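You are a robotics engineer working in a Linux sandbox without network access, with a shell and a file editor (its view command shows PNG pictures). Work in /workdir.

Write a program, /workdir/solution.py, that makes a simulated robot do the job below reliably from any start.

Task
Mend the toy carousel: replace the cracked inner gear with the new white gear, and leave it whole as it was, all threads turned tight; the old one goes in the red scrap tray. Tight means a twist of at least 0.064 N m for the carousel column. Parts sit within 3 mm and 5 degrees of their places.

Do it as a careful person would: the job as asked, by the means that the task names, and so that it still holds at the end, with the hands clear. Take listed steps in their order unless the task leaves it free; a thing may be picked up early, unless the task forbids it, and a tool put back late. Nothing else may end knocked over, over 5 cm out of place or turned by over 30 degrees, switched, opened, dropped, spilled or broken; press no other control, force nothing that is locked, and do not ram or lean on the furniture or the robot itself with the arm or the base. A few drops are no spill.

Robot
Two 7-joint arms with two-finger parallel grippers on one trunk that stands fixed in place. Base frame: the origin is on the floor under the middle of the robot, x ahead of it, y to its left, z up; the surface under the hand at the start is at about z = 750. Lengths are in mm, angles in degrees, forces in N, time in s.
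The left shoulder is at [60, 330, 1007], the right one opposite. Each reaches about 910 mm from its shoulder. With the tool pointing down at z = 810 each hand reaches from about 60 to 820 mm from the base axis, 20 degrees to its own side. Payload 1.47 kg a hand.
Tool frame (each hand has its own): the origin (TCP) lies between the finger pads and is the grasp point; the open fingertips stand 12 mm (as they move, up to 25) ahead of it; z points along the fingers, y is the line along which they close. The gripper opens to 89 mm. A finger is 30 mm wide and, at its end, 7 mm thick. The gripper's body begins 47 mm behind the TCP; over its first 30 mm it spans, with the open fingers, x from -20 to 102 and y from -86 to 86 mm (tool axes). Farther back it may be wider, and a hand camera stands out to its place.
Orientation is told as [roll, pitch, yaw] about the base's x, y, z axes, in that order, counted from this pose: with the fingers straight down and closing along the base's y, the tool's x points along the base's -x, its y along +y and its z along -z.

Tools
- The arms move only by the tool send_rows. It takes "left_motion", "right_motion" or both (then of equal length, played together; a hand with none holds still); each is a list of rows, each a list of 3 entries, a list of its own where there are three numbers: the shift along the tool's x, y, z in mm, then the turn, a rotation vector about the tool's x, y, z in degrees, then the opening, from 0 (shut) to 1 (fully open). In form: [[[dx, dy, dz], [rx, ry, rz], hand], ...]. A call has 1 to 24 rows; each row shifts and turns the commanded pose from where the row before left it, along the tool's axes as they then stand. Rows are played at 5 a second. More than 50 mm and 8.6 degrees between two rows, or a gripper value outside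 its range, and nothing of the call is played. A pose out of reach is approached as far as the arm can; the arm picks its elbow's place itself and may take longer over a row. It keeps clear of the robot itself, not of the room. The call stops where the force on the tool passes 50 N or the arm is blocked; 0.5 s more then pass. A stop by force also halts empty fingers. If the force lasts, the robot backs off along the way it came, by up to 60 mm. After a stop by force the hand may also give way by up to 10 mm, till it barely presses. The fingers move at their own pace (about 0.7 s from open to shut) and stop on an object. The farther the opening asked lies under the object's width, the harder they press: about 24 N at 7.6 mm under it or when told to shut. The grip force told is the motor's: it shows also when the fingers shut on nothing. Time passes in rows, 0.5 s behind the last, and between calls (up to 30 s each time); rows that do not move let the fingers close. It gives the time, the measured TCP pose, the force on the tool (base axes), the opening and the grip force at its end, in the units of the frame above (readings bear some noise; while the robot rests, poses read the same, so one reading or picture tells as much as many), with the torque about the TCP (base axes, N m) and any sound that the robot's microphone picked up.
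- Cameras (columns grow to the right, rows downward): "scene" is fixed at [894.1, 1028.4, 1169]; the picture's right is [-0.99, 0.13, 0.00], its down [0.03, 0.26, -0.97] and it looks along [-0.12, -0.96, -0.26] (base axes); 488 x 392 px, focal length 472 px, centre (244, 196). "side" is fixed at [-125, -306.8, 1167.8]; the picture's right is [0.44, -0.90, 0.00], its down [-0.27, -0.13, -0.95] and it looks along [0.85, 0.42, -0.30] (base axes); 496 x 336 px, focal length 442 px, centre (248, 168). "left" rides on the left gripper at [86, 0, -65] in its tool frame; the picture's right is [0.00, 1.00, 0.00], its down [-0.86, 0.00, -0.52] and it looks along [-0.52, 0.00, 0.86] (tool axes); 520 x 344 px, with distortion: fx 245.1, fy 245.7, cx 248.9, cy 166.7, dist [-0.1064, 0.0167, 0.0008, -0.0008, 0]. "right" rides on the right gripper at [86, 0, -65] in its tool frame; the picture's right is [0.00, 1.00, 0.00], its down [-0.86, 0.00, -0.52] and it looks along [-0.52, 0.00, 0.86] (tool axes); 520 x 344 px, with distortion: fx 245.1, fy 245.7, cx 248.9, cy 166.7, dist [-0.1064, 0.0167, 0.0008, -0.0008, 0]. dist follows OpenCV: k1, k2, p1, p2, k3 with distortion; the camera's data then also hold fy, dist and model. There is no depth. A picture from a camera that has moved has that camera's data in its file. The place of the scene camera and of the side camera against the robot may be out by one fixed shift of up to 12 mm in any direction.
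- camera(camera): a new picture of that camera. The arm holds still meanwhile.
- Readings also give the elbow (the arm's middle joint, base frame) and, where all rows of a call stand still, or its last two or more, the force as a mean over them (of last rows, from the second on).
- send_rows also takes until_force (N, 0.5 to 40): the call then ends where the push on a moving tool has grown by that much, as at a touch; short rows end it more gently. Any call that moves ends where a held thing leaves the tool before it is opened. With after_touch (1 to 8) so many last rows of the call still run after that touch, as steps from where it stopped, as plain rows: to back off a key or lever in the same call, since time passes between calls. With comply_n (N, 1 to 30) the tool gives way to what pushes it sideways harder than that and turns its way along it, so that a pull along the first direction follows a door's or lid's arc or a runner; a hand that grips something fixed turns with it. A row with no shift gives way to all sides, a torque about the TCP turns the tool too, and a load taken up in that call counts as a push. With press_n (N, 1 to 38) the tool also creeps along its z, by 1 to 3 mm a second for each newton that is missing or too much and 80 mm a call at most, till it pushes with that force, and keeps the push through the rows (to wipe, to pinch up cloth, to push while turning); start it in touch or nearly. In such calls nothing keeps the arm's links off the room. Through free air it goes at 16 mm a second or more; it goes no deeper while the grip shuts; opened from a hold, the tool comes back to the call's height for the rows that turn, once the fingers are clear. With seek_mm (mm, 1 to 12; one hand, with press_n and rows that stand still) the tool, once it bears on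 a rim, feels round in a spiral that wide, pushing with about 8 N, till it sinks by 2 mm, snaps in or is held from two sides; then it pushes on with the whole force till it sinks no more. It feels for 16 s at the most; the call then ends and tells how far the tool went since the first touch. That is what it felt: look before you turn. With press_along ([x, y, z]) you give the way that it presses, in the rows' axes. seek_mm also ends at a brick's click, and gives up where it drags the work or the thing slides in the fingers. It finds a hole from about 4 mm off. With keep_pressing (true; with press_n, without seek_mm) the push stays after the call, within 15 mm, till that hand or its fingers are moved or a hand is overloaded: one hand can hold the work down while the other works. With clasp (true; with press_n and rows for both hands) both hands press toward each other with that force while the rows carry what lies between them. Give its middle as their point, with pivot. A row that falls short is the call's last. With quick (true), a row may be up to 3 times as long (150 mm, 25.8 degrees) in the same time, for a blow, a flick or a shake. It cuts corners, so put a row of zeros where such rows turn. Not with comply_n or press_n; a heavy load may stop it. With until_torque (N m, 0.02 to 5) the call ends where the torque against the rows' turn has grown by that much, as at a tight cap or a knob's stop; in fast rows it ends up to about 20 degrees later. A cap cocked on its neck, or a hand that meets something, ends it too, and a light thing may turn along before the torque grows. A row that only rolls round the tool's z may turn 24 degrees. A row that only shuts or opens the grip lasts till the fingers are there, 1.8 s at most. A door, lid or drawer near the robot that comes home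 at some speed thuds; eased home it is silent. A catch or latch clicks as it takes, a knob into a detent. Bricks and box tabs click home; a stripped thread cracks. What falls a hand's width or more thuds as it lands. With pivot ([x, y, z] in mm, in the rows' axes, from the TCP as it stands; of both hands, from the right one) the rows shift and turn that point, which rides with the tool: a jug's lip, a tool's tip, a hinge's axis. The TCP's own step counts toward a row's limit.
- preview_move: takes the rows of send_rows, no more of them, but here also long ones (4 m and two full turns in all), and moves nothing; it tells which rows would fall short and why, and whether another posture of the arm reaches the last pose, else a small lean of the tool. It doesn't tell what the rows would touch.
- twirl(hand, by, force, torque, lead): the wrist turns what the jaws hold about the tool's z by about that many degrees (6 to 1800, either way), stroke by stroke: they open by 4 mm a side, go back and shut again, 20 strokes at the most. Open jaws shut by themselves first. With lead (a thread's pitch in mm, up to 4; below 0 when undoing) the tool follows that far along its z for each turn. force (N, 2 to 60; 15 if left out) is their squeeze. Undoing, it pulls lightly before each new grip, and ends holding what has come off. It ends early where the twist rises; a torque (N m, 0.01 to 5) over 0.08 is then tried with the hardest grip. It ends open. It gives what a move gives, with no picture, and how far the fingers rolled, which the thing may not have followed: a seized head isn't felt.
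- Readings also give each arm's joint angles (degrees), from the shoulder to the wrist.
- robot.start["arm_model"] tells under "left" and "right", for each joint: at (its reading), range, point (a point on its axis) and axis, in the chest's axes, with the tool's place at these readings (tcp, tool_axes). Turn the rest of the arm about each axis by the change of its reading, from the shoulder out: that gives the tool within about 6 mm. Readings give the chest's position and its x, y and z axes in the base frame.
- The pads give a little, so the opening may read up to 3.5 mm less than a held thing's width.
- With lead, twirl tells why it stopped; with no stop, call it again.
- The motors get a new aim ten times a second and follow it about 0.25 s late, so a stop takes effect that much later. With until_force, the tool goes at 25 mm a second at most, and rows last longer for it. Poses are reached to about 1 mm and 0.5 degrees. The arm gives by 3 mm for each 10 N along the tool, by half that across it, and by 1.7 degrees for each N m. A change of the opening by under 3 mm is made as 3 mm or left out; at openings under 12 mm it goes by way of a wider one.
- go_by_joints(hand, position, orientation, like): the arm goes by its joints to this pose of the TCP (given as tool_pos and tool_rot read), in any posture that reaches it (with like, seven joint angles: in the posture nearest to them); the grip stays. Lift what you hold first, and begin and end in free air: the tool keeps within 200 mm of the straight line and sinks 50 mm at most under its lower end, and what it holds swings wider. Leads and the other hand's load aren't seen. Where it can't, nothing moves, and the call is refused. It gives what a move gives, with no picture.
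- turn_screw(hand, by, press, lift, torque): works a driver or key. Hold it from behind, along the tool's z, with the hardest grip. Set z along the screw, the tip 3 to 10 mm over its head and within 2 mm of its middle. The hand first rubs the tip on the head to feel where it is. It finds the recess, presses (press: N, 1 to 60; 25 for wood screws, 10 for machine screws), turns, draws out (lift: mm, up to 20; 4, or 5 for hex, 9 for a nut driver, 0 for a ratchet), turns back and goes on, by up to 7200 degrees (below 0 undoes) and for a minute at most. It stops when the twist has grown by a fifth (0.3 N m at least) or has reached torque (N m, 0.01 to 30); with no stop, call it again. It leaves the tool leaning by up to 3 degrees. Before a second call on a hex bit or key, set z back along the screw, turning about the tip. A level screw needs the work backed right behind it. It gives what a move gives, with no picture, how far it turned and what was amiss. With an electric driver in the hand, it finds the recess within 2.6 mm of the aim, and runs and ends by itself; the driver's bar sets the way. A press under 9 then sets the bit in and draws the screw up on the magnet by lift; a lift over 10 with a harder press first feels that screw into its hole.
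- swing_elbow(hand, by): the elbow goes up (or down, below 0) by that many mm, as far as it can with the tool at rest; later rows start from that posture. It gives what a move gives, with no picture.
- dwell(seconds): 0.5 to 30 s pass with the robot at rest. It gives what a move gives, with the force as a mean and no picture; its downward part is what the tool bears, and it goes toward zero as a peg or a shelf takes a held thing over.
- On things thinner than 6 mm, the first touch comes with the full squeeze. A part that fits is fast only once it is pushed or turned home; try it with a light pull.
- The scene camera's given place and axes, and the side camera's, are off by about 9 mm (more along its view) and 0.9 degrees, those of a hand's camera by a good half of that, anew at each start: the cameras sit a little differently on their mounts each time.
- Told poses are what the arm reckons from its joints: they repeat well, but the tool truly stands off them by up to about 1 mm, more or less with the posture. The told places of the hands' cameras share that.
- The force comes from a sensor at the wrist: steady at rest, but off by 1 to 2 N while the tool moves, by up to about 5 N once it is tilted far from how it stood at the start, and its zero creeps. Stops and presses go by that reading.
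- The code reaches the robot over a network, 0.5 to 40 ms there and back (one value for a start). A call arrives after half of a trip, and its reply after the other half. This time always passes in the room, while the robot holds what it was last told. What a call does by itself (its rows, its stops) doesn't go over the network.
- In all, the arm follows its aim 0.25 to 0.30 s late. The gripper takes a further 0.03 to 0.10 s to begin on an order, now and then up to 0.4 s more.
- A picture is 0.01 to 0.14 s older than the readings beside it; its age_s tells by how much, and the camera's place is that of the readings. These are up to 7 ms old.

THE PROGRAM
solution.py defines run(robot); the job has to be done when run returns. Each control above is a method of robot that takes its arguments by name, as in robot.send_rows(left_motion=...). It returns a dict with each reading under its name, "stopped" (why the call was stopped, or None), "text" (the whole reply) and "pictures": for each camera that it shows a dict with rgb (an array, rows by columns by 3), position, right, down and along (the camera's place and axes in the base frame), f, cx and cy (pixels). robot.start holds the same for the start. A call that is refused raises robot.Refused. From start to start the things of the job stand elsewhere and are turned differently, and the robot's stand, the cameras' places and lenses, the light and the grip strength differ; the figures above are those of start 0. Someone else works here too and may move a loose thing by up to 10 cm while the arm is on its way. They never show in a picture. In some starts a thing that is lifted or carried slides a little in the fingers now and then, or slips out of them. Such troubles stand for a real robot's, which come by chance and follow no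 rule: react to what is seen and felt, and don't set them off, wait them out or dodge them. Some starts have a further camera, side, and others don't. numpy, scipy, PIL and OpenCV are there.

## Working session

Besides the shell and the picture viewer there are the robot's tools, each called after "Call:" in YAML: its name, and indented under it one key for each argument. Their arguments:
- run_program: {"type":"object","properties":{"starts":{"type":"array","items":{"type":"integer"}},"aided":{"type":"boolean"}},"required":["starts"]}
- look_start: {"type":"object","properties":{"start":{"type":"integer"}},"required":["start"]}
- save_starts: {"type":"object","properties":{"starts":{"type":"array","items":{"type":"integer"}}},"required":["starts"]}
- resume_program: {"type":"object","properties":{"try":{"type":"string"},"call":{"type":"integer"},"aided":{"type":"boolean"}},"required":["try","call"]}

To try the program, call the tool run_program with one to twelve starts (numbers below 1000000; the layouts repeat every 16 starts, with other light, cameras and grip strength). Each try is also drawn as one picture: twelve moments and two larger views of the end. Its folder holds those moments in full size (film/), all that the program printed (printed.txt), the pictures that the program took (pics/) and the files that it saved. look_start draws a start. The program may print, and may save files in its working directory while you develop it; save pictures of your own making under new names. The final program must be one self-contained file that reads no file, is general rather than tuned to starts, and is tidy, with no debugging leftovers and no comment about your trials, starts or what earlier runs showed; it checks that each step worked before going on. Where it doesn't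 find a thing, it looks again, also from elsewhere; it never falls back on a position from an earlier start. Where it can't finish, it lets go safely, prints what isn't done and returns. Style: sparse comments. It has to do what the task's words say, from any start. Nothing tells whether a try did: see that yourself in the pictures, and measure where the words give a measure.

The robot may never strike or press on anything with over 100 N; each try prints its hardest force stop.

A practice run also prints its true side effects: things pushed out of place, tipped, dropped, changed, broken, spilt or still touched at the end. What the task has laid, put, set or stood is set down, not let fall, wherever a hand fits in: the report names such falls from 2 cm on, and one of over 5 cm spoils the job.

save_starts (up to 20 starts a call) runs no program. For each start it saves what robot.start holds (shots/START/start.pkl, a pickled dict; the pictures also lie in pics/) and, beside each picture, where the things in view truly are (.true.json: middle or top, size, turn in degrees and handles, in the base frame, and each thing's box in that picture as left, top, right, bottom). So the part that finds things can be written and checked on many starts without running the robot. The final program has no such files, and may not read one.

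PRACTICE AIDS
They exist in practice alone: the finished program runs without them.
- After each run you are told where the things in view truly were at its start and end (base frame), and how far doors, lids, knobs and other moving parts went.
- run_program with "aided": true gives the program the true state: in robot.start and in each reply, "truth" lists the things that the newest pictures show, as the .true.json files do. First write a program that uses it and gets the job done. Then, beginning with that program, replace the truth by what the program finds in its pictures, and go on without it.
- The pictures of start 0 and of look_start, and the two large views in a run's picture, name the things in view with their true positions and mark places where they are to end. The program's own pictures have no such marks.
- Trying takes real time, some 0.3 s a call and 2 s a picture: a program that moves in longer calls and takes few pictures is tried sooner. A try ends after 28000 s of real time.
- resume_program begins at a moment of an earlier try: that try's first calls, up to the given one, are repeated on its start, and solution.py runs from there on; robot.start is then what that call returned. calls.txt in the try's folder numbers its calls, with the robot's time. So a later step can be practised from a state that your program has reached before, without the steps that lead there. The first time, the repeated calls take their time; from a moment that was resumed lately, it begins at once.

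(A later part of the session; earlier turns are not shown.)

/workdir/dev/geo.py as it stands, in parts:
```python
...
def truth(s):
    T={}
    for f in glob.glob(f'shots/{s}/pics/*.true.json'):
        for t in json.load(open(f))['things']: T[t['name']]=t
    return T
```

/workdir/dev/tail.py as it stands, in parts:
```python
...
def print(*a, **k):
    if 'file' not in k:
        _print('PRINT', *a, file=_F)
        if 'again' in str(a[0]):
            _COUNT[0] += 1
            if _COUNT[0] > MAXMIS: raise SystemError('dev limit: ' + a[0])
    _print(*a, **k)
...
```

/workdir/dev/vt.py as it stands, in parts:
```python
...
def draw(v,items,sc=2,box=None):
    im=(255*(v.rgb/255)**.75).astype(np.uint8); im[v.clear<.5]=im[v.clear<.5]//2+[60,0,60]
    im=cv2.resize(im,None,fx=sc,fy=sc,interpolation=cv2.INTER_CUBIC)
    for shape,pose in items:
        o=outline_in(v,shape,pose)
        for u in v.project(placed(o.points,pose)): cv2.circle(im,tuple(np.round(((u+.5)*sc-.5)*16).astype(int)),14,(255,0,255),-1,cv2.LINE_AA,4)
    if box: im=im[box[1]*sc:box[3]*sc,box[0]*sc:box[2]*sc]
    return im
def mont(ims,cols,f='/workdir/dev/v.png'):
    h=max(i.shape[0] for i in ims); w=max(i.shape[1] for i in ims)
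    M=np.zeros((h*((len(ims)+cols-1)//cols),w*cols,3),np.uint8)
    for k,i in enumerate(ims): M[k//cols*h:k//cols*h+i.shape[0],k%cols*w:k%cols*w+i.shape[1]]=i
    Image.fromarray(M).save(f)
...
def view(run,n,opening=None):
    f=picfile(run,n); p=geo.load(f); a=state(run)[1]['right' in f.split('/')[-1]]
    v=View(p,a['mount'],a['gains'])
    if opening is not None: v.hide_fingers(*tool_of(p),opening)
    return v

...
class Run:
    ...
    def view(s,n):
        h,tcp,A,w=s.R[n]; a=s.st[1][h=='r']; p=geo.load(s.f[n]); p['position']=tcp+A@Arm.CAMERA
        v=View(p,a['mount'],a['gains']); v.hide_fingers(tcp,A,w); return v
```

Call:
run_program:
  starts: [26,32,39,41,43,35,36,38,40,44]
  aided: true

```text
start 26: the program ran to its end; ended at 725 s after 561 calls; force stops 0; side effects: none; picture: runs/021_start26/film.png
truly, at the start (base frame, mm): carousel base middle [674.0, -14.0, 804.0], turned -121.0 degrees; white gear middle [862.0, 73.0, 766.0], turned -125.0 degrees; carousel cover middle [674.0, -14.0, 799.0], turned -121.0 degrees; horse platform middle [674.0, -14.0, 855.0], turned -121.0 degrees; striped canopy middle [674.0, -14.0, 941.0], turned -121.0 degrees; carousel column middle [674.0, -14.0, 888.0], turned -121.0 degrees; scrap tray top [595.0, -237.0, 754.0], turned -145.0 degrees; red scrap tray middle [595.0, -237.0, 759.0], turned -145.0 degrees
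truly, at the end (base frame, mm): carousel base middle [674.0, -14.0, 804.0], turned -46.0 degrees; white gear middle [699.0, -39.0, 782.0], turned -173.0 degrees; carousel cover middle [674.0, -14.0, 799.0], turned -52.0 degrees; horse platform middle [675.0, -14.0, 855.0], turned -47.0 degrees; striped canopy middle [675.0, -14.0, 941.0], turned -121.0 degrees; carousel column middle [674.0, -14.0, 888.0], turned 21.0 degrees; cracked inner gear middle [596.0, -236.0, 766.0], turned 5.0 degrees; scrap tray top [595.0, -237.0, 754.0], turned -145.0 degrees
truly, parts that move: drive stick turns from 0 (shut) to 25 (open) degrees: -0 at the start, -0 to -0 on the way, -0 at the end; rear wheels turns from 0 (shut) to 360 (open) degrees: 0 at the start, 0 to 0 on the way, 0 at the end; front wheels turns from 0 (shut) to 360 (open) degrees: 0 at the start, 0 to 0 on the way, 0 at the end; pink box lid turns from 0 (shut) to 115 (open) degrees: -0 at the start, -0 to -0 on the way, -0 at the end

start 32: the program ran to its end; ended at 641 s after 533 calls; force stops 0; side effects: none; picture: runs/021_start32/film.png
truly, at the start (base frame, mm): carousel base middle [592.0, 6.0, 804.0], turned -122.0 degrees; white gear middle [806.0, 197.0, 766.0], turned -134.0 degrees; carousel cover middle [592.0, 6.0, 799.0], turned -122.0 degrees; horse platform middle [592.0, 6.0, 855.0], turned -122.0 degrees; striped canopy middle [592.0, 6.0, 941.0], turned -122.0 degrees; carousel column middle [592.0, 6.0, 888.0], turned -122.0 degrees; scrap tray top [498.0, -185.0, 754.0], turned -160.0 degrees; red scrap tray middle [498.0, -185.0, 759.0], turned -160.0 degrees; rear wheels middle [691.0, -402.0, 765.0], turned to 0.0 degrees (shut 0.0, open 360.0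)
truly, at the end (base frame, mm): carousel base middle [593.0, 5.0, 804.0], turned -121.0 degrees; white gear middle [574.0, -27.0, 782.0], turned 117.0 degrees; carousel cover middle [592.0, 5.0, 799.0], turned -121.0 degrees; horse platform middle [593.0, 5.0, 855.0], turned 158.0 degrees; striped canopy middle [593.0, 5.0, 941.0], turned -122.0 degrees; cracked inner gear middle [499.0, -186.0, 766.0], turned -50.0 degrees; scrap tray top [498.0, -185.0, 754.0], turned -160.0 degrees
truly, parts that move: rear wheels turns from 0 (shut) to 360 (open) degrees: 0 at the start, 0 to 0 on the way, 0 at the end; drive stick turns from 0 (shut) to 25 (open) degrees: -0 at the start, -0 to -0 on the way, -0 at the end; front wheels turns from 0 (shut) to 360 (open) degrees: 0 at the start, 0 to 0 on the way, 0 at the end

start 39: the program ran to its end; ended at 319 s after 309 calls; force stops 0; side effects: none; picture: runs/021_start39/film.png
truly, at the start (base frame, mm): carousel base middle [676.0, 140.0, 804.0], turned -107.0 degrees; white gear middle [773.0, 334.0, 766.0], turned -83.0 degrees; carousel cover middle [676.0, 140.0, 799.0], turned -107.0 degrees; horse platform middle [676.0, 140.0, 855.0], turned -107.0 degrees; striped canopy middle [676.0, 140.0, 941.0], turned -107.0 degrees; carousel column middle [676.0, 140.0, 888.0], turned -107.0 degrees; scrap tray top [683.0, -107.0, 754.0], turned -93.0 degrees
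truly, at the end (base frame, mm): carousel base middle [676.0, 139.0, 804.0], turned -107.0 degrees; white gear middle [773.0, 334.0, 766.0], turned -83.0 degrees; carousel cover middle [676.0, 139.0, 799.0], turned -107.0 degrees; horse platform middle [676.0, 139.0, 855.0], turned -107.0 degrees; striped canopy middle [613.0, 612.0, 782.0], turned -63.0 degrees; carousel column middle [676.0, 4.0, 792.0], turned -88.0 degrees; scrap tray top [683.0, -107.0, 754.0], turned -93.0 degrees; blue spares dish middle [773.0, 334.0, 759.0], turned -83.0 degrees; red scrap tray middle [683.0, -107.0, 759.0], turned -93.0 degrees; artificial plant middle [933.0, 184.0, 781.0], turned -129.0 degrees; plush flower middle [942.0, 51.0, 768.0]; striped plush pig middle [1034.0, 48.0, 776.0]; drive stick middle [1062.0, -4.0, 787.0], turned to -0.0 degrees (shut 0.0, open 25.0); carousel leaflet middle [965.0, 468.0, 883.0], turned -89.0 degrees; plush puppy middle [1090.0, 181.0, 768.0]
truly, parts that move: drive stick turns from 0 (shut) to 25 (open) degrees: -0 at the start, -0 to -0 on the way, -0 at the end; front wheels turns from 0 (shut) to 360 (open) degrees: 0 at the start, 0 to 0 on the way, 0 at the end
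the platform could not be approached; trying again
the platform could not be approached; trying again
the platform could not be approached; trying again
the platform could not be approached; trying again
     ^^^^^^^^^^^^^^^^^^^^^^^^^^^^^^^^^^^^^^^
SystemError: dev limit: the platform could not be approached; trying again

start 41: the program ran to its end; ended at 622 s after 513 calls; force stops 0; side effects: none; picture: runs/021_start41/film.png
truly, at the start (base frame, mm): carousel base middle [649.0, 51.0, 804.0], turned -128.0 degrees; white gear middle [797.0, 170.0, 766.0], turned -107.0 degrees; carousel cover middle [649.0, 51.0, 799.0], turned -128.0 degrees; horse platform middle [649.0, 51.0, 855.0], turned -128.0 degrees; striped canopy middle [649.0, 51.0, 941.0], turned -128.0 degrees; carousel column middle [649.0, 51.0, 888.0], turned -128.0 degrees; scrap tray top [426.0, -102.0, 754.0], turned -166.0 degrees; red scrap tray middle [426.0, -102.0, 759.0], turned -166.0 degrees
truly, at the end (base frame, mm): carousel base middle [649.0, 51.0, 804.0], turned -127.0 degrees; white gear middle [627.0, 22.0, 782.0], turned 9.0 degrees; carousel cover middle [648.0, 51.0, 799.0], turned -127.0 degrees; horse platform middle [649.0, 51.0, 855.0], turned -130.0 degrees; striped canopy middle [648.0, 51.0, 941.0], turned -128.0 degrees; carousel column middle [649.0, 51.0, 888.0], turned 54.0 degrees; cracked inner gear middle [425.0, -101.0, 766.0], turned 130.0 degrees; scrap tray top [426.0, -102.0, 754.0], turned -166.0 degrees
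truly, parts that move: drive stick turns from 0 (shut) to 25 (open) degrees: -0 at the start, -0 to -0 on the way, -0 at the end; rear wheels turns from 0 (shut) to 360 (open) degrees: 0 at the start, 0 to 0 on the way, 0 at the end; front wheels turns from 0 (shut) to 360 (open) degrees: 0 at the start, 0 to 0 on the way, 0 at the end

start 43: the program ran to its end; ended at 609 s after 511 calls; force stops 0; side effects: none; picture: runs/021_start43/film.png
truly, at the start (base frame, mm): carousel base middle [574.0, 15.0, 804.0], turned 179.0 degrees; white gear middle [833.0, 119.0, 766.0], turned -132.0 degrees; carousel cover middle [574.0, 15.0, 799.0], turned 179.0 degrees; horse platform middle [574.0, 15.0, 855.0], turned 179.0 degrees; striped canopy middle [574.0, 15.0, 941.0], turned 179.0 degrees; carousel column middle [574.0, 15.0, 888.0], turned 179.0 degrees; scrap tray top [473.0, -240.0, 754.0], turned -131.0 degrees; red scrap tray middle [473.0, -240.0, 759.0], turned -131.0 degrees
truly, at the end (base frame, mm): carousel base middle [574.0, 14.0, 804.0], turned 179.0 degrees; white gear middle [538.0, 15.0, 782.0], turned -115.0 degrees; carousel cover middle [574.0, 14.0, 799.0], turned 179.0 degrees; horse platform middle [575.0, 14.0, 855.0], turned -177.0 degrees; striped canopy middle [574.0, 14.0, 941.0], turned -177.0 degrees; carousel column middle [574.0, 14.0, 889.0], turned 25.0 degrees; cracked inner gear middle [473.0, -239.0, 766.0], turned 126.0 degrees; scrap tray top [473.0, -240.0, 754.0], turned -131.0 degrees
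truly, parts that move: drive stick turns from 0 (shut) to 25 (open) degrees: -0 at the start, -0 to -0 on the way, -0 at the end; front wheels turns from 0 (shut) to 360 (open) degrees: 0 at the start, 0 to 0 on the way, 0 at the end; rear wheels turns from 0 (shut) to 360 (open) degrees: 0 at the start, 0 to 0 on the way, 0 at the end

start 35: the program ran to its end; ended at 671 s after 553 calls; force stops 0; side effects: none; picture: runs/021_start35/film.png
truly, at the start (base frame, mm): carousel base middle [665.0, 94.0, 804.0], turned -154.0 degrees; white gear middle [824.0, 240.0, 766.0], turned -150.0 degrees; carousel cover middle [665.0, 94.0, 799.0], turned -154.0 degrees; horse platform middle [665.0, 94.0, 855.0], turned -154.0 degrees; striped canopy middle [665.0, 94.0, 941.0], turned -154.0 degrees; carousel column middle [665.0, 94.0, 888.0], turned -154.0 degrees; scrap tray top [500.0, -36.0, 754.0], turned -141.0 degrees; red scrap tray middle [500.0, -36.0, 759.0], turned -141.0 degrees
truly, at the end (base frame, mm): carousel base middle [664.0, 93.0, 804.0], turned -155.0 degrees; white gear middle [631.0, 77.0, 782.0], turned -137.0 degrees; carousel cover middle [663.0, 94.0, 799.0], turned -154.0 degrees; horse platform middle [664.0, 93.0, 855.0], turned -149.0 degrees; striped canopy middle [664.0, 93.0, 941.0], turned -154.0 degrees; carousel column middle [664.0, 93.0, 888.0], turned 47.0 degrees; cracked inner gear middle [499.0, -35.0, 766.0], turned 147.0 degrees; scrap tray top [500.0, -36.0, 754.0], turned -141.0 degrees
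truly, parts that move: drive stick turns from 0 (shut) to 25 (open) degrees: -0 at the start, -0 to -0 on the way, -0 at the end; rear wheels turns from 0 (shut) to 360 (open) degrees: 0 at the start, 0 to 0 on the way, 0 at the end; front wheels turns from 0 (shut) to 360 (open) degrees: 0 at the start, 0 to 0 on the way, 0 at the end
the white gear does not sit in its place; trying again

start 36: the program ran to its end; ended at 688 s after 563 calls; force stops 0; side effects: none; picture: runs/021_start36/film.png
truly, at the start (base frame, mm): carousel base middle [642.0, -142.0, 804.0], turned -139.0 degrees; white gear middle [819.0, 165.0, 766.0], turned -159.0 degrees; carousel cover middle [642.0, -142.0, 799.0], turned -139.0 degrees; horse platform middle [642.0, -142.0, 855.0], turned -139.0 degrees; striped canopy middle [642.0, -142.0, 941.0], turned -139.0 degrees; carousel column middle [642.0, -142.0, 888.0], turned -139.0 degrees; scrap tray top [485.0, -232.0, 754.0], turned -125.0 degrees; red scrap tray middle [485.0, -232.0, 759.0], turned -125.0 degrees
truly, at the end (base frame, mm): carousel base middle [644.0, -144.0, 804.0], turned -142.0 degrees; white gear middle [615.0, -166.0, 782.0], turned 169.0 degrees; carousel cover middle [645.0, -144.0, 799.0], turned -142.0 degrees; horse platform middle [644.0, -143.0, 855.0], turned -143.0 degrees; striped canopy middle [644.0, -144.0, 941.0], turned -140.0 degrees; carousel column middle [644.0, -144.0, 888.0], turned 40.0 degrees; cracked inner gear middle [485.0, -232.0, 766.0], turned -168.0 degrees; scrap tray top [485.0, -232.0, 754.0], turned -125.0 degrees
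truly, parts that move: drive stick turns from 0 (shut) to 25 (open) degrees: -0 at the start, -0 to -0 on the way, -0 at the end; rear wheels turns from 0 (shut) to 360 (open) degrees: 0 at the start, 0 to 0 on the way, 0 at the end; front wheels turns from 0 (shut) to 360 (open) degrees: 0 at the start, 0 to 0 on the way, 0 at the end; light button slides from 0 (shut) to 3 (open) mm: -0 at the start, -0 to -0 on the way, -0 at the end; blue pencil case lid turns from 0 (shut) to 115 (open) degrees: -0 at the start, -0 to -0 on the way, -0 at the end

start 38: the program ran to its end; ended at 707 s after 551 calls; force stops 0; side effects: none; picture: runs/021_start38/film.png
truly, at the start (base frame, mm): carousel base middle [631.0, -63.0, 804.0], turned -92.0 degrees; white gear middle [821.0, 85.0, 766.0], turned -148.0 degrees; carousel cover middle [631.0, -63.0, 799.0], turned -92.0 degrees; horse platform middle [631.0, -63.0, 855.0], turned -92.0 degrees; striped canopy middle [631.0, -63.0, 941.0], turned -92.0 degrees; carousel column middle [631.0, -63.0, 888.0], turned -92.0 degrees; scrap tray top [568.0, -263.0, 754.0], turned -139.0 degrees; red scrap tray middle [568.0, -263.0, 759.0], turned -139.0 degrees
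truly, at the end (base frame, mm): carousel base middle [633.0, -62.0, 804.0], turned -91.0 degrees; white gear middle [632.0, -98.0, 782.0], turned -105.0 degrees; blue drive wheel middle [633.0, -62.0, 797.0], turned -89.0 degrees; carousel cover middle [632.0, -62.0, 799.0], turned -92.0 degrees; horse platform middle [633.0, -62.0, 855.0], turned -86.0 degrees; striped canopy middle [633.0, -62.0, 941.0], turned -93.0 degrees; carousel column middle [633.0, -62.0, 889.0], turned 96.0 degrees; cracked inner gear middle [568.0, -262.0, 766.0], turned -172.0 degrees; scrap tray top [568.0, -263.0, 754.0], turned -139.0 degrees
truly, parts that move: drive stick turns from 0 (shut) to 25 (open) degrees: -0 at the start, -0 to -0 on the way, -0 at the end; rear wheels turns from 0 (shut) to 360 (open) degrees: 0 at the start, 0 to 0 on the way, 0 at the end; blue pencil case lid turns from 0 (shut) to 115 (open) degrees: -0 at the start, -0 to -0 on the way, -0 at the end; front wheels turns from 0 (shut) to 360 (open) degrees: 0 at the start, 0 to 0 on the way, 0 at the end; pink box lid turns from 0 (shut) to 115 (open) degrees: -0 at the start, -0 to -0 on the way, -0 at the end

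start 40: the program ran to its end; ended at 619 s after 507 calls; force stops 0; side effects: none; picture: runs/021_start40/film.png
truly, at the start (base frame, mm): carousel base middle [679.0, 58.0, 804.0], turned 164.0 degrees; white gear middle [921.0, 201.0, 766.0], turned -135.0 degrees; carousel cover middle [679.0, 58.0, 799.0], turned 164.0 degrees; horse platform middle [679.0, 58.0, 855.0], turned 164.0 degrees; striped canopy middle [679.0, 58.0, 941.0], turned 164.0 degrees; carousel column middle [679.0, 58.0, 888.0], turned 164.0 degrees; scrap tray top [541.0, -152.0, 754.0], turned -108.0 degrees; red scrap tray middle [541.0, -152.0, 759.0], turned -108.0 degrees
truly, at the end (base frame, mm): carousel base middle [678.0, 58.0, 804.0], turned 164.0 degrees; white gear middle [643.0, 68.0, 782.0], turned -140.0 degrees; carousel cover middle [679.0, 58.0, 799.0], turned 164.0 degrees; horse platform middle [679.0, 59.0, 855.0], turned 167.0 degrees; striped canopy middle [678.0, 59.0, 941.0], turned 164.0 degrees; carousel column middle [678.0, 58.0, 889.0], turned -13.0 degrees; cracked inner gear middle [540.0, -151.0, 766.0], turned 135.0 degrees; scrap tray top [541.0, -152.0, 754.0], turned -108.0 degrees
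truly, parts that move: drive stick turns from 0 (shut) to 25 (open) degrees: -0 at the start, -0 to -0 on the way, -0 at the end; front wheels turns from 0 (shut) to 360 (open) degrees: 0 at the start, 0 to 0 on the way, 0 at the end

start 44: the program ran to its end; ended at 618 s after 511 calls; force stops 0; side effects: none; picture: runs/021_start44/film.png
truly, at the start (base frame, mm): carousel base middle [302.0, 600.0, 804.0], turned -87.0 degrees; white gear middle [380.0, 822.0, 766.0], turned -70.0 degrees; carousel cover middle [302.0, 600.0, 799.0], turned -87.0 degrees; horse platform middle [302.0, 600.0, 855.0], turned -87.0 degrees; striped canopy middle [302.0, 600.0, 941.0], turned -87.0 degrees; scrap tray top [420.0, 342.0, 754.0], turned -110.0 degrees; red scrap tray middle [420.0, 342.0, 759.0], turned -110.0 degrees; plush flower middle [592.0, 551.0, 768.0]
truly, at the end (base frame, mm): carousel base middle [301.0, 599.0, 804.0], turned -89.0 degrees; white gear middle [301.0, 563.0, 782.0], turned -33.0 degrees; carousel cover middle [300.0, 599.0, 799.0], turned -89.0 degrees; horse platform middle [301.0, 599.0, 855.0], turned -88.0 degrees; striped canopy middle [301.0, 599.0, 941.0], turned -88.0 degrees; cracked inner gear middle [419.0, 342.0, 766.0], turned -179.0 degrees; scrap tray top [420.0, 342.0, 754.0], turned -110.0 degrees; red scrap tray middle [420.0, 342.0, 759.0], turned -110.0 degrees
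truly, parts that move: drive stick turns from 0 (shut) to 25 (open) degrees: -0 at the start, -0 to -0 on the way, -0 at the end; rear wheels turns from 0 (shut) to 360 (open) degrees: 0 at the start, 0 to 0 on the way, 0 at the end; front wheels turns from 0 (shut) to 360 (open) degrees: 0 at the start, 0 to 0 on the way, 0 at the end
the cover slipped out of the fingers; trying again
```

```bash
cd /workdir; python dev/sumr.py runs/021_*
```

```text
021_start26 |rem:cano@64 |rem:colu@85 rg9 B[-1,-4,79] |rem:plat@181 |rem:cove@215 |rem:driv@240 |scr:crac@265 |fit:whit@299 |fit:driv@352 seek827 |fit:cove@380 |fit:plat@407 seek855 |fit:colu@435 rg6 snug(.12 .10 .10 .11 .12 .14 n20) B[1,4,-4] |fit:cano@535 

021_start32 |rem:cano@33 |rem:colu@54 rg9 |rem:plat@149 |rem:cove@171 |rem:driv@196 |scr:crac@221 |fit:whit@253 |fit:driv@306 seek825 |fit:cove@338 |fit:plat@367 seek854 |fit:colu@395 snug(.02 .01 .02 .01 n4) rg6 snug(.10 .12 .11 .10 .11 .29 n21) |fit:cano@499 search 

021_start35 |rem:cano@33 |rem:colu@54 rg9 |rem:plat@150 |rem:cove@180 |rem:driv@205 |scr:crac@227 d-1.9/0.51 |fit:whit@258 seek802 "the white gear does not sit in its place" roll roll |fit:driv@358 |fit:cove@382 |fit:plat@409 seek855 |fit:colu@434 rg6 snug(.12 .11 .13 .11 .13 .12 n17) |fit:cano@526 

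021_start36 |rem:cano@64 |rem:colu@87 rg9 |rem:plat@180 |rem:cove@204 |rem:driv@229 |scr:crac@254 |fit:whit@285 seek803 |fit:driv@338 search seek826 |fit:cove@376 |fit:plat@402 seek855 |fit:colu@433 rg6 snug(.11 .10 .11 .10 .12 .38 n22) B[1,-2,-3] |fit:cano@536 

021_start38 |rem:cano@64 |rem:colu@87 rg9 |rem:plat@188 |rem:cove@210 |rem:driv@235 d-2.7/0.56 |scr:crac@258 |fit:whit@292 d-1.9/0.59 roll |fit:driv@350 seek827 |fit:cove@379 |fit:plat@405 |fit:colu@433 rg6 snug(.10 .09 .10 .10 .12 .12 n14) |fit:cano@524 

021_start39 |rem:cano@33 |rem:colu@54 rg9 |rem:plat@151 "the platform could not be approached" "the platform could not be approached" "the platform could not be approached" "the platform could not be approached" "the platform could not be approached" 

021_start40 |rem:cano@33 |rem:colu@56 rg9 |rem:plat@154 |rem:cove@176 |rem:driv@201 |scr:crac@223 d-1.8/0.60 |fit:whit@255 seek803 |fit:driv@309 seek828 |fit:cove@340 |fit:plat@363 |fit:colu@391 rg6 snug(.10 .11 .10 .11 .12 .12 n14) |fit:cano@481 

021_start41 |rem:cano@33 |rem:colu@54 rg9 |rem:plat@147 |rem:cove@174 |rem:driv@199 |scr:crac@221 |fit:whit@256 roll |fit:driv@313 seek825 |fit:cove@342 |fit:plat@371 |fit:colu@398 rg6 snug(.12 .10 .10 .10 .13 .12 n13) |fit:cano@488 

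021_start43 |rem:cano@33 |rem:colu@57 rg9 |rem:plat@156 |rem:cove@183 |rem:driv@212 |scr:crac@237 |fit:whit@271 |fit:driv@315 |fit:cove@341 |fit:plat@368 seek855 |fit:colu@398 d2.7/0.76 rg6 snug(.10 .10 .11 .11 .12 .12 n11) |fit:cano@487 d6.3/0.91 

021_start44 |rem:cano@32 |rem:colu@56 rg9 |rem:plat@151 |rem:cove@178 "the cover slipped out of the fingers" |rem:driv@218 |scr:crac@240 |fit:whit@274 seek804 |fit:driv@305 d2.9/0.67 seek834 |fit:cove@333 |fit:plat@360 |fit:colu@388 rg6 snug(.12 .10 .11 .10 .08 .39 n21) |fit:cano@481 
```

```bash
cd /workdir; awk '/=== remove column/,/=== remove platform/' runs/021_start26/log.txt | grep -v "spot\|^>" | cut -c1-190 | sed -n 1,75p; python - <<'E'
for l in open('/workdir/runs/021_start26/truth.txt'):
    t=eval(l)
    if 80<t[0]<185: print(t[0],{k:(v['centre'][:2],v['yaw']) for k,v in t[1].items() if k in('base','column','platform','cover')})
E
```

```text
=== remove column at call 85
#86 t123 r3  p[704.3 -365.9 964.6] r[0.3 5.0 176.6] F[-0.1 0.0 0.0] T[0.010 -0.020 0.010] w49.6 f0.0  
#87 t126 r8  p[669.3 -16.5 963.8] r[0.1 -0.1 -152.8] F[0.1 0.2 0.0] T[-0.010 0.010 -0.010] w49.6 f0.0  
#88 t127 r1  p[669.3 -16.5 963.9] r[0.1 -0.1 -152.8] F[0.1 0.1 0.1] T[-0.010 0.000 0.000] w49.6 f0.0  
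#89 pic right
   see column True [673.7 -14.5 846.0 29.2] moved 0.4 ERR [-0.3 -0.5] true [674.0, -14.0, 888.0] yaw -121.0 tilt 0
#90 t128 r1  p[669.3 -16.5 963.9] r[0.1 -0.1 -152.8] F[0.0 0.1 0.0] T[-0.010 -0.010 -0.010] w49.6 f0.0  
#91 t131 r11 until_force=4 p[672.9 -14.1 914.2] r[0.1 -0.1 -152.8] F[-0.1 0.2 0.1] T[-0.030 -0.030 0.010] w49.6 f0.2  
#92 t132 r1  p[673.0 -14.0 914.4] r[0.1 -0.1 -152.8] F[-0.2 0.2 0.0] T[-0.030 -0.040 0.010] w49.6 f0.1  
#93 pic right
   see column True [673.9 -15.0 846.1 29.2] moved 0.5 ERR [-0.1 -1.0] true [674.0, -14.0, 888.0] yaw -121.0 tilt 0
#94 t133 r1  p[674.3 -14.8 915.0] r[-0.3 0.3 -152.8] F[0.0 0.1 -0.1] T[-0.010 -0.010 -0.010] w49.6 f0.1  
#95 t134 r1  p[674.3 -15.2 914.5] r[0.1 -0.1 -152.8] F[0.0 0.2 0.1] T[-0.030 -0.010 0.000] w49.6 f0.3  
#96 t134 r1  p[673.3 -15.3 915.2] r[0.1 0.0 -152.8] F[0.0 0.3 0.0] T[-0.050 -0.010 0.000] w49.6 f0.2  
#97 t136 r1  p[673.0 -15.2 915.1] r[0.1 0.0 -152.7] F[-0.5 0.5 -0.1] T[-0.040 -0.010 0.000] w29.6 f27.8  
#98 t136 r1  p[673.1 -15.2 915.1] r[0.1 0.0 -152.8] F[0.0 0.3 -0.1] T[-0.040 -0.010 0.000] w48.3 f0.0  
#99 t138 r6  p[673.7 -15.6 915.0] r[0.0 -0.2 97.3] F[-0.2 0.1 0.1] T[-0.020 -0.030 0.000] w48.3 f0.0  
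#100 t139 r1  p[673.7 -15.6 914.8] r[0.1 -0.2 97.6] F[-0.2 0.0 0.2] T[-0.010 -0.020 0.000] w48.3 f0.1  
#101 pic right
   see column True [674.2 -14.5 846.8 29.2] moved 0.5 ERR [0.2 -0.5] true [674.0, -14.0, 888.0] yaw -121.0 tilt 0
#102 t140 r1  p[673.8 -14.6 914.7] r[0.2 0.3 97.1] F[-0.3 0.0 0.0] T[-0.010 -0.040 0.000] w48.3 f0.0  
#103 t141 r1  p[673.9 -13.3 914.5] r[-0.4 0.0 97.1] F[-0.1 0.0 -0.1] T[-0.010 -0.020 0.000] w48.3 f0.0  
#104 t141 r1  p[674.8 -15.1 915.0] r[0.0 -0.2 97.1] F[0.1 0.2 -0.1] T[-0.040 0.000 0.000] w48.3 f0.0  
#105 t142 r1  p[674.3 -15.1 914.9] r[0.0 -0.2 97.1] F[-2.4 -0.5 0.3] T[-0.030 -0.060 0.030] w29.6 f28.2  
#106 t145 r10  p[674.1 -14.6 915.5] r[-0.1 -0.1 -42.6] F[-3.0 0.7 2.9] T[-0.030 0.020 -0.020] w29.6 f28.1  
#107 t147 r1  p[674.0 -14.7 915.4] r[-0.1 -0.1 -42.5] F[0.1 0.3 0.1] T[-0.040 0.000 0.000] w47.7 f0.1  
#108 t150 r10  p[675.3 -15.0 915.2] r[0.0 -0.1 96.9] F[0.0 -0.1 0.3] T[-0.010 -0.010 -0.010] w47.7 f0.0  
#109 t150 r1  p[674.5 -14.9 914.8] r[0.1 -0.1 97.2] F[0.1 0.2 0.0] T[-0.020 0.010 0.000] w47.7 f0.1  
#110 pic right
   see column True [674.5 -14.7 847.4 -110.5] moved 0.3 ERR [0.5 0.3] true [674.0, -15.0, 889.0] yaw 100.0 tilt 0
#111 t152 r1  p[674.5 -15.0 914.8] r[0.1 -0.1 97.2] F[-0.7 0.0 0.2] T[-0.010 -0.010 0.010] w30.0 f27.9  
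#112 t154 r10  p[674.8 -14.7 915.4] r[-0.1 -0.1 -42.7] F[-2.6 -1.0 1.4] T[0.010 -0.280 0.010] w30.0 f27.4  
#113 t155 r1  p[675.0 -14.9 914.2] r[-0.1 -0.1 -42.7] F[0.0 0.3 -0.1] T[-0.050 0.000 0.000] w47.7 f0.1  
#114 t158 r10  p[674.6 -16.2 914.0] r[0.0 0.0 96.8] F[0.1 0.0 0.0] T[-0.010 0.010 0.000] w47.7 f0.1  
#115 t159 r1  p[674.6 -15.8 914.4] r[0.0 -0.1 97.2] F[-0.1 0.1 0.1] T[-0.020 -0.020 0.000] w47.7 f0.0  
#116 pic right
   see column True [674.7 -15.0 847.8 109.6] moved 0.2 ERR [0.7 -0.0] true [674.0, -15.0, 890.0] yaw -40.0 tilt 0
#117 t159 r1  p[674.8 -14.6 914.7] r[0.0 -0.1 97.2] F[0.1 0.1 0.0] T[-0.020 -0.010 0.000] w47.7 f0.1  
#118 t160 r1  p[674.9 -14.5 914.8] r[0.0 -0.1 97.2] F[0.1 0.2 -0.1] T[-0.030 0.000 0.000] w47.7 f0.1  
#119 t161 r1  p[674.6 -15.4 914.3] r[0.2 0.4 97.1] F[0.1 0.1 0.0] T[-0.010 0.000 0.000] w47.7 f0.1  
#120 t162 r1  p[674.6 -15.4 914.5] r[0.1 0.4 97.2] F[-0.3 0.0 0.1] T[-0.010 -0.020 0.010] w30.0 f27.3  
#121 t165 r10  p[674.6 -15.4 915.3] r[0.1 -0.1 -42.8] F[-0.4 1.3 0.6] T[0.020 -0.010 -0.020] w30.0 f27.9  
#122 t166 r1  p[674.8 -15.3 914.2] r[-0.3 -0.3 -42.8] F[-0.1 0.2 0.0] T[-0.020 -0.020 0.000] w47.7 f0.0  
#123 t168 r11  p[674.3 -15.2 914.8] r[0.2 0.1 96.8] F[0.0 0.0 0.0] T[-0.010 -0.010 0.000] w47.7 f0.1  
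#124 t169 r1  p[674.3 -15.3 914.7] r[0.2 0.1 97.1] F[0.0 0.0 -0.1] T[-0.010 -0.020 0.000] w47.7 f0.1  
#125 pic right
   see column True [675.3 -15.7 848.5 -30.4] moved 0.2 ERR [0.3 0.3] true [675.0, -16.0, 890.0] yaw 180.0 tilt 0
#126 t170 r1  p[676.0 -15.9 914.1] r[0.3 0.2 97.1] F[-0.1 0.2 0.0] T[-0.030 -0.020 -0.010] w47.7 f0.0  
#127 t171 r1  p[674.7 -15.2 915.1] r[-0.4 -0.3 97.1] F[-0.1 0.3 0.4] T[-0.040 -0.030 0.000] w47.7 f0.0  
#128 t172 r1  p[675.7 -16.1 914.5] r[-0.2 0.2 97.1] F[-0.1 0.3 0.0] T[-0.040 -0.020 0.000] w47.7 f0.0  
#129 t173 r1  p[675.2 -16.0 914.7] r[-0.1 0.2 97.1] F[-2.3 -0.2 0.5] T[-0.020 0.020 0.000] w29.6 f28.0  
#130 t175 r10  p[675.4 -16.0 915.1] r[0.0 0.0 -42.9] F[-0.5 0.1 1.8] T[-0.020 0.030 -0.010] w29.6 f27.8  
#131 t176 r1  p[675.3 -16.0 914.6] r[0.0 0.0 -42.9] F[0.1 0.2 -0.2] T[-0.030 0.000 -0.010] w47.7 f0.1  
#132 t179 r11  p[675.5 -16.3 914.2] r[0.2 0.2 96.9] F[0.3 0.2 -0.1] T[-0.030 0.040 0.000] w47.7 f0.0  
#133 t180 r1  p[675.4 -16.3 914.5] r[0.1 0.2 97.2] F[0.2 0.2 0.0] T[-0.030 0.020 -0.010] w47.7 f0.0  
#134 pic right
   see column True [675.5 -15.7 849.1 -170.4] moved 0.7 ERR [0.5 0.3] true [675.0, -16.0, 891.0] yaw 40.0 tilt 0
#135 t181 r1  p[675.3 -15.4 914.2] r[0.2 0.2 97.2] F[0.0 0.3 -0.1] T[-0.030 -0.010 0.000] w47.7 f0.1  
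#136 t181 r1  p[675.2 -15.4 914.4] r[-0.5 -0.2 97.2] F[0.1 0.1 0.0] T[-0.020 0.010 0.010] w47.7 f0.0  
#137 t182 r1  p[676.4 -15.6 914.6] r[0.2 0.2 96.7] F[0.1 0.1 0.1] T[-0.020 0.010 0.000] w47.7 f0.0  
#138 t183 r1  p[675.6 -16.7 914.5] r[0.2 0.2 96.7] F[-3.3 -1.0 0.2] T[-0.020 -0.050 0.000] w29.6 f28.6  
#139 t186 r10  p[675.6 -15.5 915.2] r[-0.1 0.2 -43.1] F[-3.6 -1.2 1.1] T[-0.010 -0.050 -0.020] w29.6 f28.0  
#140 t188 r1  p[675.3 -15.6 915.0] r[0.0 0.1 -43.2] F[0.0 0.1 0.0] T[-0.020 -0.010 -0.010] w48.3 f0.0  
#141 t190 r11  p[676.2 -16.1 914.0] r[0.1 0.1 96.8] F[0.1 0.1 0.1] T[-0.010 0.000 0.000] w48.3 f0.1  
#142 t191 r1  p[676.2 -16.2 915.2] r[0.1 0.1 96.8] F[0.2 0.1 0.3] T[-0.010 0.010 0.000] w48.3 f0.1  
#143 pic right
   see column True [675.9 -16.2 849.9 49.8] moved 0.4 ERR [-0.1 -0.2] true [676.0, -16.0, 892.0] yaw -100.0 tilt 0
#144 t192 r1  p[675.9 -16.2 915.1] r[0.1 0.1 96.8] F[-2.3 -0.8 0.1] T[-0.010 -0.050 0.000] w29.6 f27.6  
#145 t195 r10  p[676.0 -16.4 915.7] r[0.0 0.0 -43.0] F[-1.7 -0.9 2.0] T[0.000 -0.060 0.010] w29.6 f27.9  
#146 t196 r1  p[675.9 -16.3 914.6] r[0.0 0.0 -43.0] F[0.0 0.1 0.2] T[-0.010 -0.010 0.000] w47.7 f0.0  
#147 t199 r11  p[675.9 -15.9 915.1] r[0.3 0.1 96.6] F[-0.1 0.1 0.2] T[-0.010 -0.020 0.010] w47.7 f0.0  
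#148 t200 r1  p[675.9 -16.2 914.9] r[0.4 0.1 96.9] F[-0.1 0.0 0.2] T[0.000 -0.020 -0.010] w47.7 f0.2  
#149 pic right
   see column True [675.6 -16.2 850.4 -90.0] moved 0.6 ERR [-0.4 -0.2] true [676.0, -16.0, 892.0] yaw 120.0 tilt 0
#150 t201 r1  p[675.7 -16.2 915.0] r[0.4 0.1 96.9] F[-1.6 -0.5 0.4] T[-0.010 -0.010 0.000] w30.0 f27.8  
85 {'cover': ([674.0, -14.0], -121.0), 'column': ([674.0, -14.0], -121.0), 'platform': ([674.0, -14.0], -121.0), 'base': ([674.0, -14.0], -121.0)}
89 {'cover': ([674.0, -14.0], -121.0), 'column': ([674.0, -14.0], -121.0), 'platform': ([674.0, -14.0], -121.0), 'base': ([674.0, -14.0], -121.0)}
93 {'cover': ([674.0, -14.0], -121.0), 'column': ([674.0, -14.0], -121.0), 'platform': ([674.0, -14.0], -121.0), 'base': ([674.0, -14.0], -121.0)}
101 {'cover': ([674.0, -14.0], -121.0), 'column': ([674.0, -14.0], -121.0), 'platform': ([674.0, -14.0], -121.0), 'base': ([674.0, -14.0], -121.0)}
110 {'cover': ([674.0, -15.0], -120.0), 'column': ([674.0, -15.0], 100.0), 'platform': ([674.0, -15.0], -120.0), 'base': ([674.0, -15.0], -120.0)}
116 {'cover': ([674.0, -15.0], -120.0), 'column': ([674.0, -15.0], -40.0), 'platform': ([674.0, -15.0], -120.0), 'base': ([674.0, -15.0], -120.0)}
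125 {'cover': ([675.0, -16.0], -119.0), 'column': ([675.0, -16.0], 180.0), 'platform': ([675.0, -16.0], -119.0), 'base': ([675.0, -16.0], -119.0)}
134 {'cover': ([675.0, -16.0], -119.0), 'column': ([675.0, -16.0], 40.0), 'platform': ([675.0, -16.0], -119.0), 'base': ([675.0, -16.0], -119.0)}
143 {'cover': ([676.0, -16.0], -119.0), 'column': ([676.0, -16.0], -100.0), 'platform': ([676.0, -16.0], -119.0), 'base': ([676.0, -16.0], -119.0)}
149 {'cover': ([676.0, -16.0], -119.0), 'column': ([676.0, -16.0], 120.0), 'platform': ([676.0, -16.0], -118.0), 'base': ([676.0, -16.0], -119.0)}
155 {'cover': ([676.0, -16.0], -119.0), 'column': ([676.0, -16.0], -20.0), 'platform': ([676.0, -16.0], -118.0), 'base': ([676.0, -16.0], -119.0)}
161 {'cover': ([676.0, -16.0], -119.0), 'column': ([675.0, -16.0], -159.0), 'platform': ([676.0, -16.0], -118.0), 'base': ([676.0, -16.0], -119.0)}
175 {'cover': ([672.0, -17.0], -47.0), 'column': ([706.0, -198.0], -97.0), 'platform': ([673.0, -18.0], -53.0), 'base': ([673.0, -18.0], -42.0)}
181 {'cover': ([672.0, -17.0], -47.0), 'column': ([706.0, -198.0], -97.0), 'platform': ([673.0, -18.0], -53.0), 'base': ([673.0, -18.0], -42.0)}
```

```bash
cd /workdir; awk '/=== remove platform/,0' runs/021_start39/log.txt | cut -c1-190 | sed -n 1,60p
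```

```text
=== remove platform at call 151
> grasp platform
> hover platform
#152 t186 l2  p[676.1 4.1 918.7] r[-0.1 -0.3 106.9] F[0.0 -0.1 -0.7] T[0.020 -0.010 0.030] w52.4 f0.1  
#153 t189 l4  p[675.8 4.1 919.2] r[-0.2 -0.2 -165.0] F[0.2 -0.1 -0.8] T[0.010 0.020 0.010] w52.4 f0.0  
#154 t191 l4  p[675.2 138.3 920.7] r[-0.2 -0.3 -154.6] F[0.1 -0.2 -0.8] T[0.020 0.010 0.010] w52.4 f0.0  
#155 t192 l1  p[675.2 138.5 905.5] r[0.1 -0.1 -154.6] F[0.8 -0.2 0.3] T[0.020 0.070 0.010] w52.4 f0.2  
#156 t193 l1  p[674.7 139.2 904.6] r[0.0 -0.1 -154.6] F[0.1 0.0 -0.8] T[0.000 0.010 0.010] w52.4 f0.1  
#157 pic left
     spot yellow r24 [675.0 139.5 822.4 -19.6 0.0 0.0] score 0.72 0.1s
   see platform True [675.0 139.5 822.4 -10.7] moved 0.2 ERR [-1.0 0.5] true [676.0, 139.0, 855.0] yaw -107.0 tilt 0
#158 t194 l1  p[675.0 139.7 918.9] r[0.0 0.0 -154.6] F[0.0 -0.4 -0.4] T[0.050 -0.020 0.010] w52.4 f0.2  
#159 t195 l4  p[674.6 139.0 919.8] r[-0.1 -0.1 124.2] F[-0.2 0.0 -0.5] T[-0.020 -0.030 0.010] w52.4 f0.0  
#160 t196 l1  p[674.5 139.1 919.7] r[-0.1 -0.1 124.5] F[-0.1 0.1 -0.4] T[-0.020 -0.020 0.010] w52.4 f0.1  
#161 t197 l1  p[674.9 140.2 904.5] r[-0.1 0.0 124.5] F[-0.1 -0.1 -0.5] T[0.000 -0.030 0.020] w52.4 f0.1  
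#162 t198 l1  p[674.9 140.1 903.5] r[-0.1 -0.1 124.5] F[0.1 0.0 -0.5] T[-0.010 0.020 0.010] w52.4 f0.0  
#163 pic left
     spot yellow r24 [675.2 139.6 822.7 -10.7 0.0 0.0] score 0.80 0.1s
   see platform True [675.2 139.6 822.7 -17.9] moved 0.2 ERR [-0.8 0.6] true [676.0, 139.0, 855.0] yaw -107.0 tilt 0
#164 t199 l1  p[675.1 139.9 919.7] r[-0.1 -0.1 124.5] F[0.0 -0.3 -0.4] T[0.030 -0.010 0.020] w52.4 f0.0  
#165 t200 l4  p[674.5 139.6 919.0] r[0.1 -0.1 -152.6] F[-0.4 0.2 -0.9] T[-0.040 -0.040 0.000] w52.4 f0.2  
#166 t201 l1  p[674.5 139.7 919.1] r[0.1 0.0 -152.9] F[-0.2 0.1 -0.6] T[-0.020 -0.040 0.010] w52.4 f0.0  
#167 t202 l1  p[675.4 139.7 904.1] r[0.1 0.0 -153.0] F[0.1 0.4 -0.3] T[-0.060 0.020 0.020] w52.4 f0.1  
#168 t202 l1  p[675.2 139.8 903.7] r[0.1 0.0 -153.0] F[0.1 0.1 -0.3] T[-0.020 0.020 0.020] w52.4 f0.0  
#169 pic left
     spot yellow r24 [675.0 139.3 822.5 -17.9 0.0 0.0] score 0.75 0.1s
   see platform True [675.0 139.3 822.5 -11.2] moved 0.3 ERR [-1.0 0.3] true [676.0, 139.0, 855.0] yaw -107.0 tilt 0
#170 t203 l1  p[674.5 140.0 918.8] r[0.1 0.0 -152.9] F[0.2 0.2 -0.9] T[-0.040 0.020 0.030] w52.4 f0.0  
#171 t204 l4  p[674.9 138.7 919.6] r[-0.1 0.0 123.6] F[0.0 0.3 -0.6] T[-0.060 0.000 0.010] w52.4 f0.1  
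#172 t205 l1  p[674.8 139.6 919.2] r[-0.1 0.0 124.0] F[-0.2 0.0 -0.9] T[-0.010 -0.020 0.020] w52.4 f0.1  
#173 t206 l1  p[675.0 139.6 904.2] r[0.0 -0.1 124.0] F[-0.3 0.2 -0.5] T[-0.040 -0.060 0.020] w52.4 f0.0  
#174 t207 l1  p[675.1 139.5 904.4] r[0.0 0.0 124.0] F[0.0 0.1 -0.3] T[-0.030 0.000 0.020] w52.4 f0.0  
#175 pic left
     spot yellow r24 [675.1 139.8 822.7 -11.2 0.0 0.0] score 0.80 0.1s
   see platform True [675.1 139.8 822.7 -18.1] moved 0.5 ERR [-0.9 0.8] true [676.0, 139.0, 855.0] yaw -107.0 tilt 0
#176 t208 l1  p[674.2 139.7 919.5] r[-0.1 -0.1 124.0] F[0.2 -0.2 -0.5] T[0.020 0.020 0.020] w52.4 f0.0  
#177 t209 l4  p[674.8 138.7 918.9] r[0.0 -0.1 -152.9] F[-0.2 -0.2 -1.1] T[0.000 -0.030 0.000] w52.4 f0.1  
#178 t210 l1  p[675.0 138.8 919.3] r[0.0 -0.1 -153.1] F[-0.4 0.2 -1.0] T[-0.040 -0.060 0.010] w52.4 f0.0  
#179 t210 l1  p[675.6 139.6 904.6] r[0.0 -0.1 -153.1] F[0.1 0.3 -0.5] T[-0.050 0.020 0.010] w52.4 f0.1  
#180 t211 l1  p[675.4 139.7 904.2] r[0.0 -0.1 -153.1] F[0.2 0.4 -0.8] T[-0.060 0.020 0.010] w52.4 f0.1  
#181 pic left
     spot yellow r24 [675.0 139.3 822.4 -18.1 0.0 0.0] score 0.74 0.1s
   see platform True [675.0 139.3 822.4 -10.2] moved 0.5 ERR [-1.0 0.3] true [676.0, 139.0, 855.0] yaw -107.0 tilt 0
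PRINT the platform could not be approached; trying again
> back_off
#182 t212 l1  p[675.4 139.7 904.2] r[0.0 -0.1 -153.1] F[0.2 0.3 -0.6] T[-0.040 0.020 0.010] w70.4 f0.0  
#183 t213 l1  p[675.7 139.3 929.3] r[0.1 -0.1 -153.1] F[-0.2 0.0 -0.3] T[-0.010 -0.030 0.020] w70.4 f0.0  
#184 t214 l1  p[675.4 139.3 954.2] r[0.0 -0.1 -153.1] F[-0.1 -0.1 -0.9] T[0.000 -0.030 0.010] w70.4 f0.1  
> grasp platform
> hover platform
#185 t216 l4  p[675.6 140.0 953.7] r[-0.1 -0.1 124.6] F[-0.3 0.0 -0.3] T[-0.010 -0.050 0.000] w52.4 f0.1  
#186 t217 l1  p[675.1 139.8 920.3] r[-0.1 -0.1 124.7] F[0.2 -0.1 -0.5] T[0.020 0.030 0.010] w52.4 f0.0  
#187 t218 l1  p[676.0 139.4 904.6] r[-0.1 0.0 124.7] F[-0.1 0.3 -0.3] T[-0.050 -0.030 0.010] w52.4 f0.1  
#188 t219 l1  p[675.4 139.6 903.1] r[-0.1 -0.1 124.7] F[0.3 0.2 -0.5] T[-0.040 0.030 0.010] w52.4 f0.1  
#189 pic left
     spot yellow r24 [675.2 139.8 822.6 -10.2 0.0 0.0] score 0.80 0.0s
   see platform True [675.2 139.8 822.6 -18.1] moved 0.5 ERR [-0.8 0.8] true [676.0, 139.0, 855.0] yaw -107.0 tilt 0
#190 t220 l1  p[674.7 139.7 918.3] r[-0.1 -0.1 124.7] F[-0.4 0.1 -0.8] T[-0.010 -0.070 0.010] w52.4 f0.1  
#191 t222 l4  p[675.2 139.4 918.5] r[0.0 -0.2 -153.0] F[-0.1 0.1 -0.2] T[-0.020 -0.030 0.010] w52.4 f0.0  
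#192 t222 l1  p[675.3 139.4 918.7] r[0.0 -0.2 -153.3] F[0.0 0.0 -0.2] T[0.000 -0.020 0.010] w52.4 f0.0  
```

```bash
cd /workdir; awk '/=== remove column/,/=== remove platform/' runs/021_start26/log.txt | grep -v "spot" | cut -c1-210 | sed -n '/^#155/,$p'; python - <<'E'
import sys; sys.path.insert(0,'dev')
from vt import *
r=Run('021_start39')
print(list(r.R)[-14:])
ims=[]
for n in (157,163):
    v=r.view(n); ims.append(draw(v,[],sc=2,box=(100,30,420,300)))
mont(ims,2)
E
```

```text
#155 pic right
   see column True [675.9 -16.3 850.6 129.9] moved 0.3 ERR [-0.1 -0.3] true [676.0, -16.0, 892.0] yaw -20.0 tilt 0
#156 t209 r1  p[675.8 -16.1 914.8] r[0.3 -0.1 96.8] F[-0.2 0.1 0.2] T[-0.020 -0.030 0.000] w30.0 f27.9  
#157 t212 r10  p[676.2 -16.1 914.9] r[-0.2 0.0 -43.0] F[0.0 -0.2 0.1] T[0.000 -0.050 0.000] w30.0 f28.2  
> regrip
#158 t212 r1  p[676.1 -16.0 914.9] r[-0.2 0.0 -43.1] F[-0.2 0.0 0.1] T[0.010 -0.040 0.000] w47.7 f0.0  
#159 t216 r11  p[676.0 -15.9 914.5] r[0.3 0.0 96.6] F[-0.1 0.1 0.1] T[-0.010 -0.020 -0.010] w47.7 f0.0  
#160 t216 r1  p[676.2 -16.0 914.7] r[0.3 0.0 96.8] F[-0.1 0.0 0.1] T[0.010 -0.010 -0.010] w47.7 f0.0  
#161 pic right
   see column True [675.7 -16.2 851.1 -9.9] moved 0.2 ERR [0.7 -0.2] true [675.0, -16.0, 892.0] yaw -159.0 tilt 0
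#162 t217 r1  p[675.9 -16.1 914.5] r[-0.2 0.1 97.3] F[-0.1 0.2 0.1] T[-0.020 -0.030 0.000] w47.7 f0.1  
#163 t218 r1  p[675.7 -16.4 915.4] r[-0.2 0.1 97.3] F[0.2 0.1 1.7] T[0.000 -0.030 0.000] w29.6 f28.5  
> column_holds
#164 t219 r1  p[675.6 -16.4 915.7] r[-0.1 0.1 97.3] F[-0.3 0.1 -0.4] T[-0.010 -0.040 -0.010] w29.6 f28.8  
#165 t220 r1  p[675.9 -16.4 917.9] r[-0.2 0.1 97.3] F[0.0 -0.1 -0.4] T[0.020 -0.010 0.000] w29.6 f27.9  
#166 t221 r1  p[675.8 -16.5 918.4] r[-0.1 0.1 97.3] F[-0.3 0.2 -0.5] T[-0.030 -0.060 -0.010] w29.6 f27.5  
#167 t222 r1  p[675.9 -16.6 920.4] r[-0.1 0.1 97.3] F[0.0 0.1 -0.3] T[-0.010 0.000 0.000] w29.6 f28.3  
#168 t222 r1  p[675.5 -16.3 915.4] r[-0.1 0.1 97.3] F[-1.3 -0.5 0.7] T[-0.040 0.030 0.010] w29.6 f27.7  
#169 t224 r5  p[675.9 -16.5 913.8] r[0.1 -0.1 -153.0] F[-1.7 -0.7 -1.9] T[-0.010 -0.090 -0.170] w30.0 f27.7  
#170 t225 r2  p[675.3 -15.8 934.9] r[0.0 0.1 -152.9] F[-0.1 0.3 -0.6] T[-0.050 -0.030 0.000] w30.0 f27.8  
> set_down
#171 t226 r2  p[666.3 -20.9 978.9] r[0.0 0.1 -152.9] F[-0.1 0.2 -0.6] T[-0.010 -0.020 0.000] w30.0 f28.1  
#172 t228 r7  p[705.8 -197.9 978.7] r[-0.1 0.1 -168.6] F[0.0 0.5 -0.7] T[-0.070 0.010 0.010] w30.0 f28.1  
#173 t230 r6  p[706.6 -198.2 841.9] r[0.0 0.1 -168.6] F[-0.2 0.2 -0.3] T[-0.020 -0.040 0.000] w30.0 f27.9  
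#174 t231 r1  p[706.5 -198.2 842.3] r[-0.1 0.1 -168.6] F[-0.1 0.2 -0.5] T[-0.030 -0.030 0.010] w30.0 f28.0  
#175 pic right
   INHAND column true-model(tool) [-0.3 -0.1 -1.0] tilt 1 model lean 0.1
   drop 0.1 match 0.70
#176 t234 r12 until_force=3 p[706.2 -197.8 813.4] r[0.0 0.2 -168.6] F[0.0 -0.1 0.6] T[0.010 -0.070 0.010] w30.0 f27.9 STOP TOUCH as was asked; the commanded pose now lies on the  
#177 t235 r1  p[706.1 -197.8 813.4] r[0.0 0.1 -168.6] F[-0.3 0.0 0.3] T[0.000 -0.050 0.010] w47.7 f0.0  
#178 t236 r1  p[706.7 -198.2 838.7] r[-0.2 -0.3 -168.6] F[-0.2 0.1 0.1] T[-0.010 -0.040 0.000] w47.7 f0.2  
#179 t238 r1  p[705.9 -198.0 862.6] r[-0.2 -0.4 -168.6] F[-0.2 0.1 0.2] T[-0.030 -0.030 0.010] w47.7 f0.1  
#180 t239 r1  p[706.3 -198.0 863.9] r[-0.2 -0.3 -168.6] F[-0.2 0.0 0.0] T[0.010 -0.020 0.000] w47.7 f0.1  
#181 pic right
   see column True [705.4 -197.8 750.1 84.2] moved 0.8 ERR [-0.6 0.2] true [706.0, -198.0, 792.0] yaw -97.0 tilt 0
=== remove platform at call 181
[227, 233, 239, 245, 253, 259, 265, 271, 277, 285, 291, 297, 303, 309]
```

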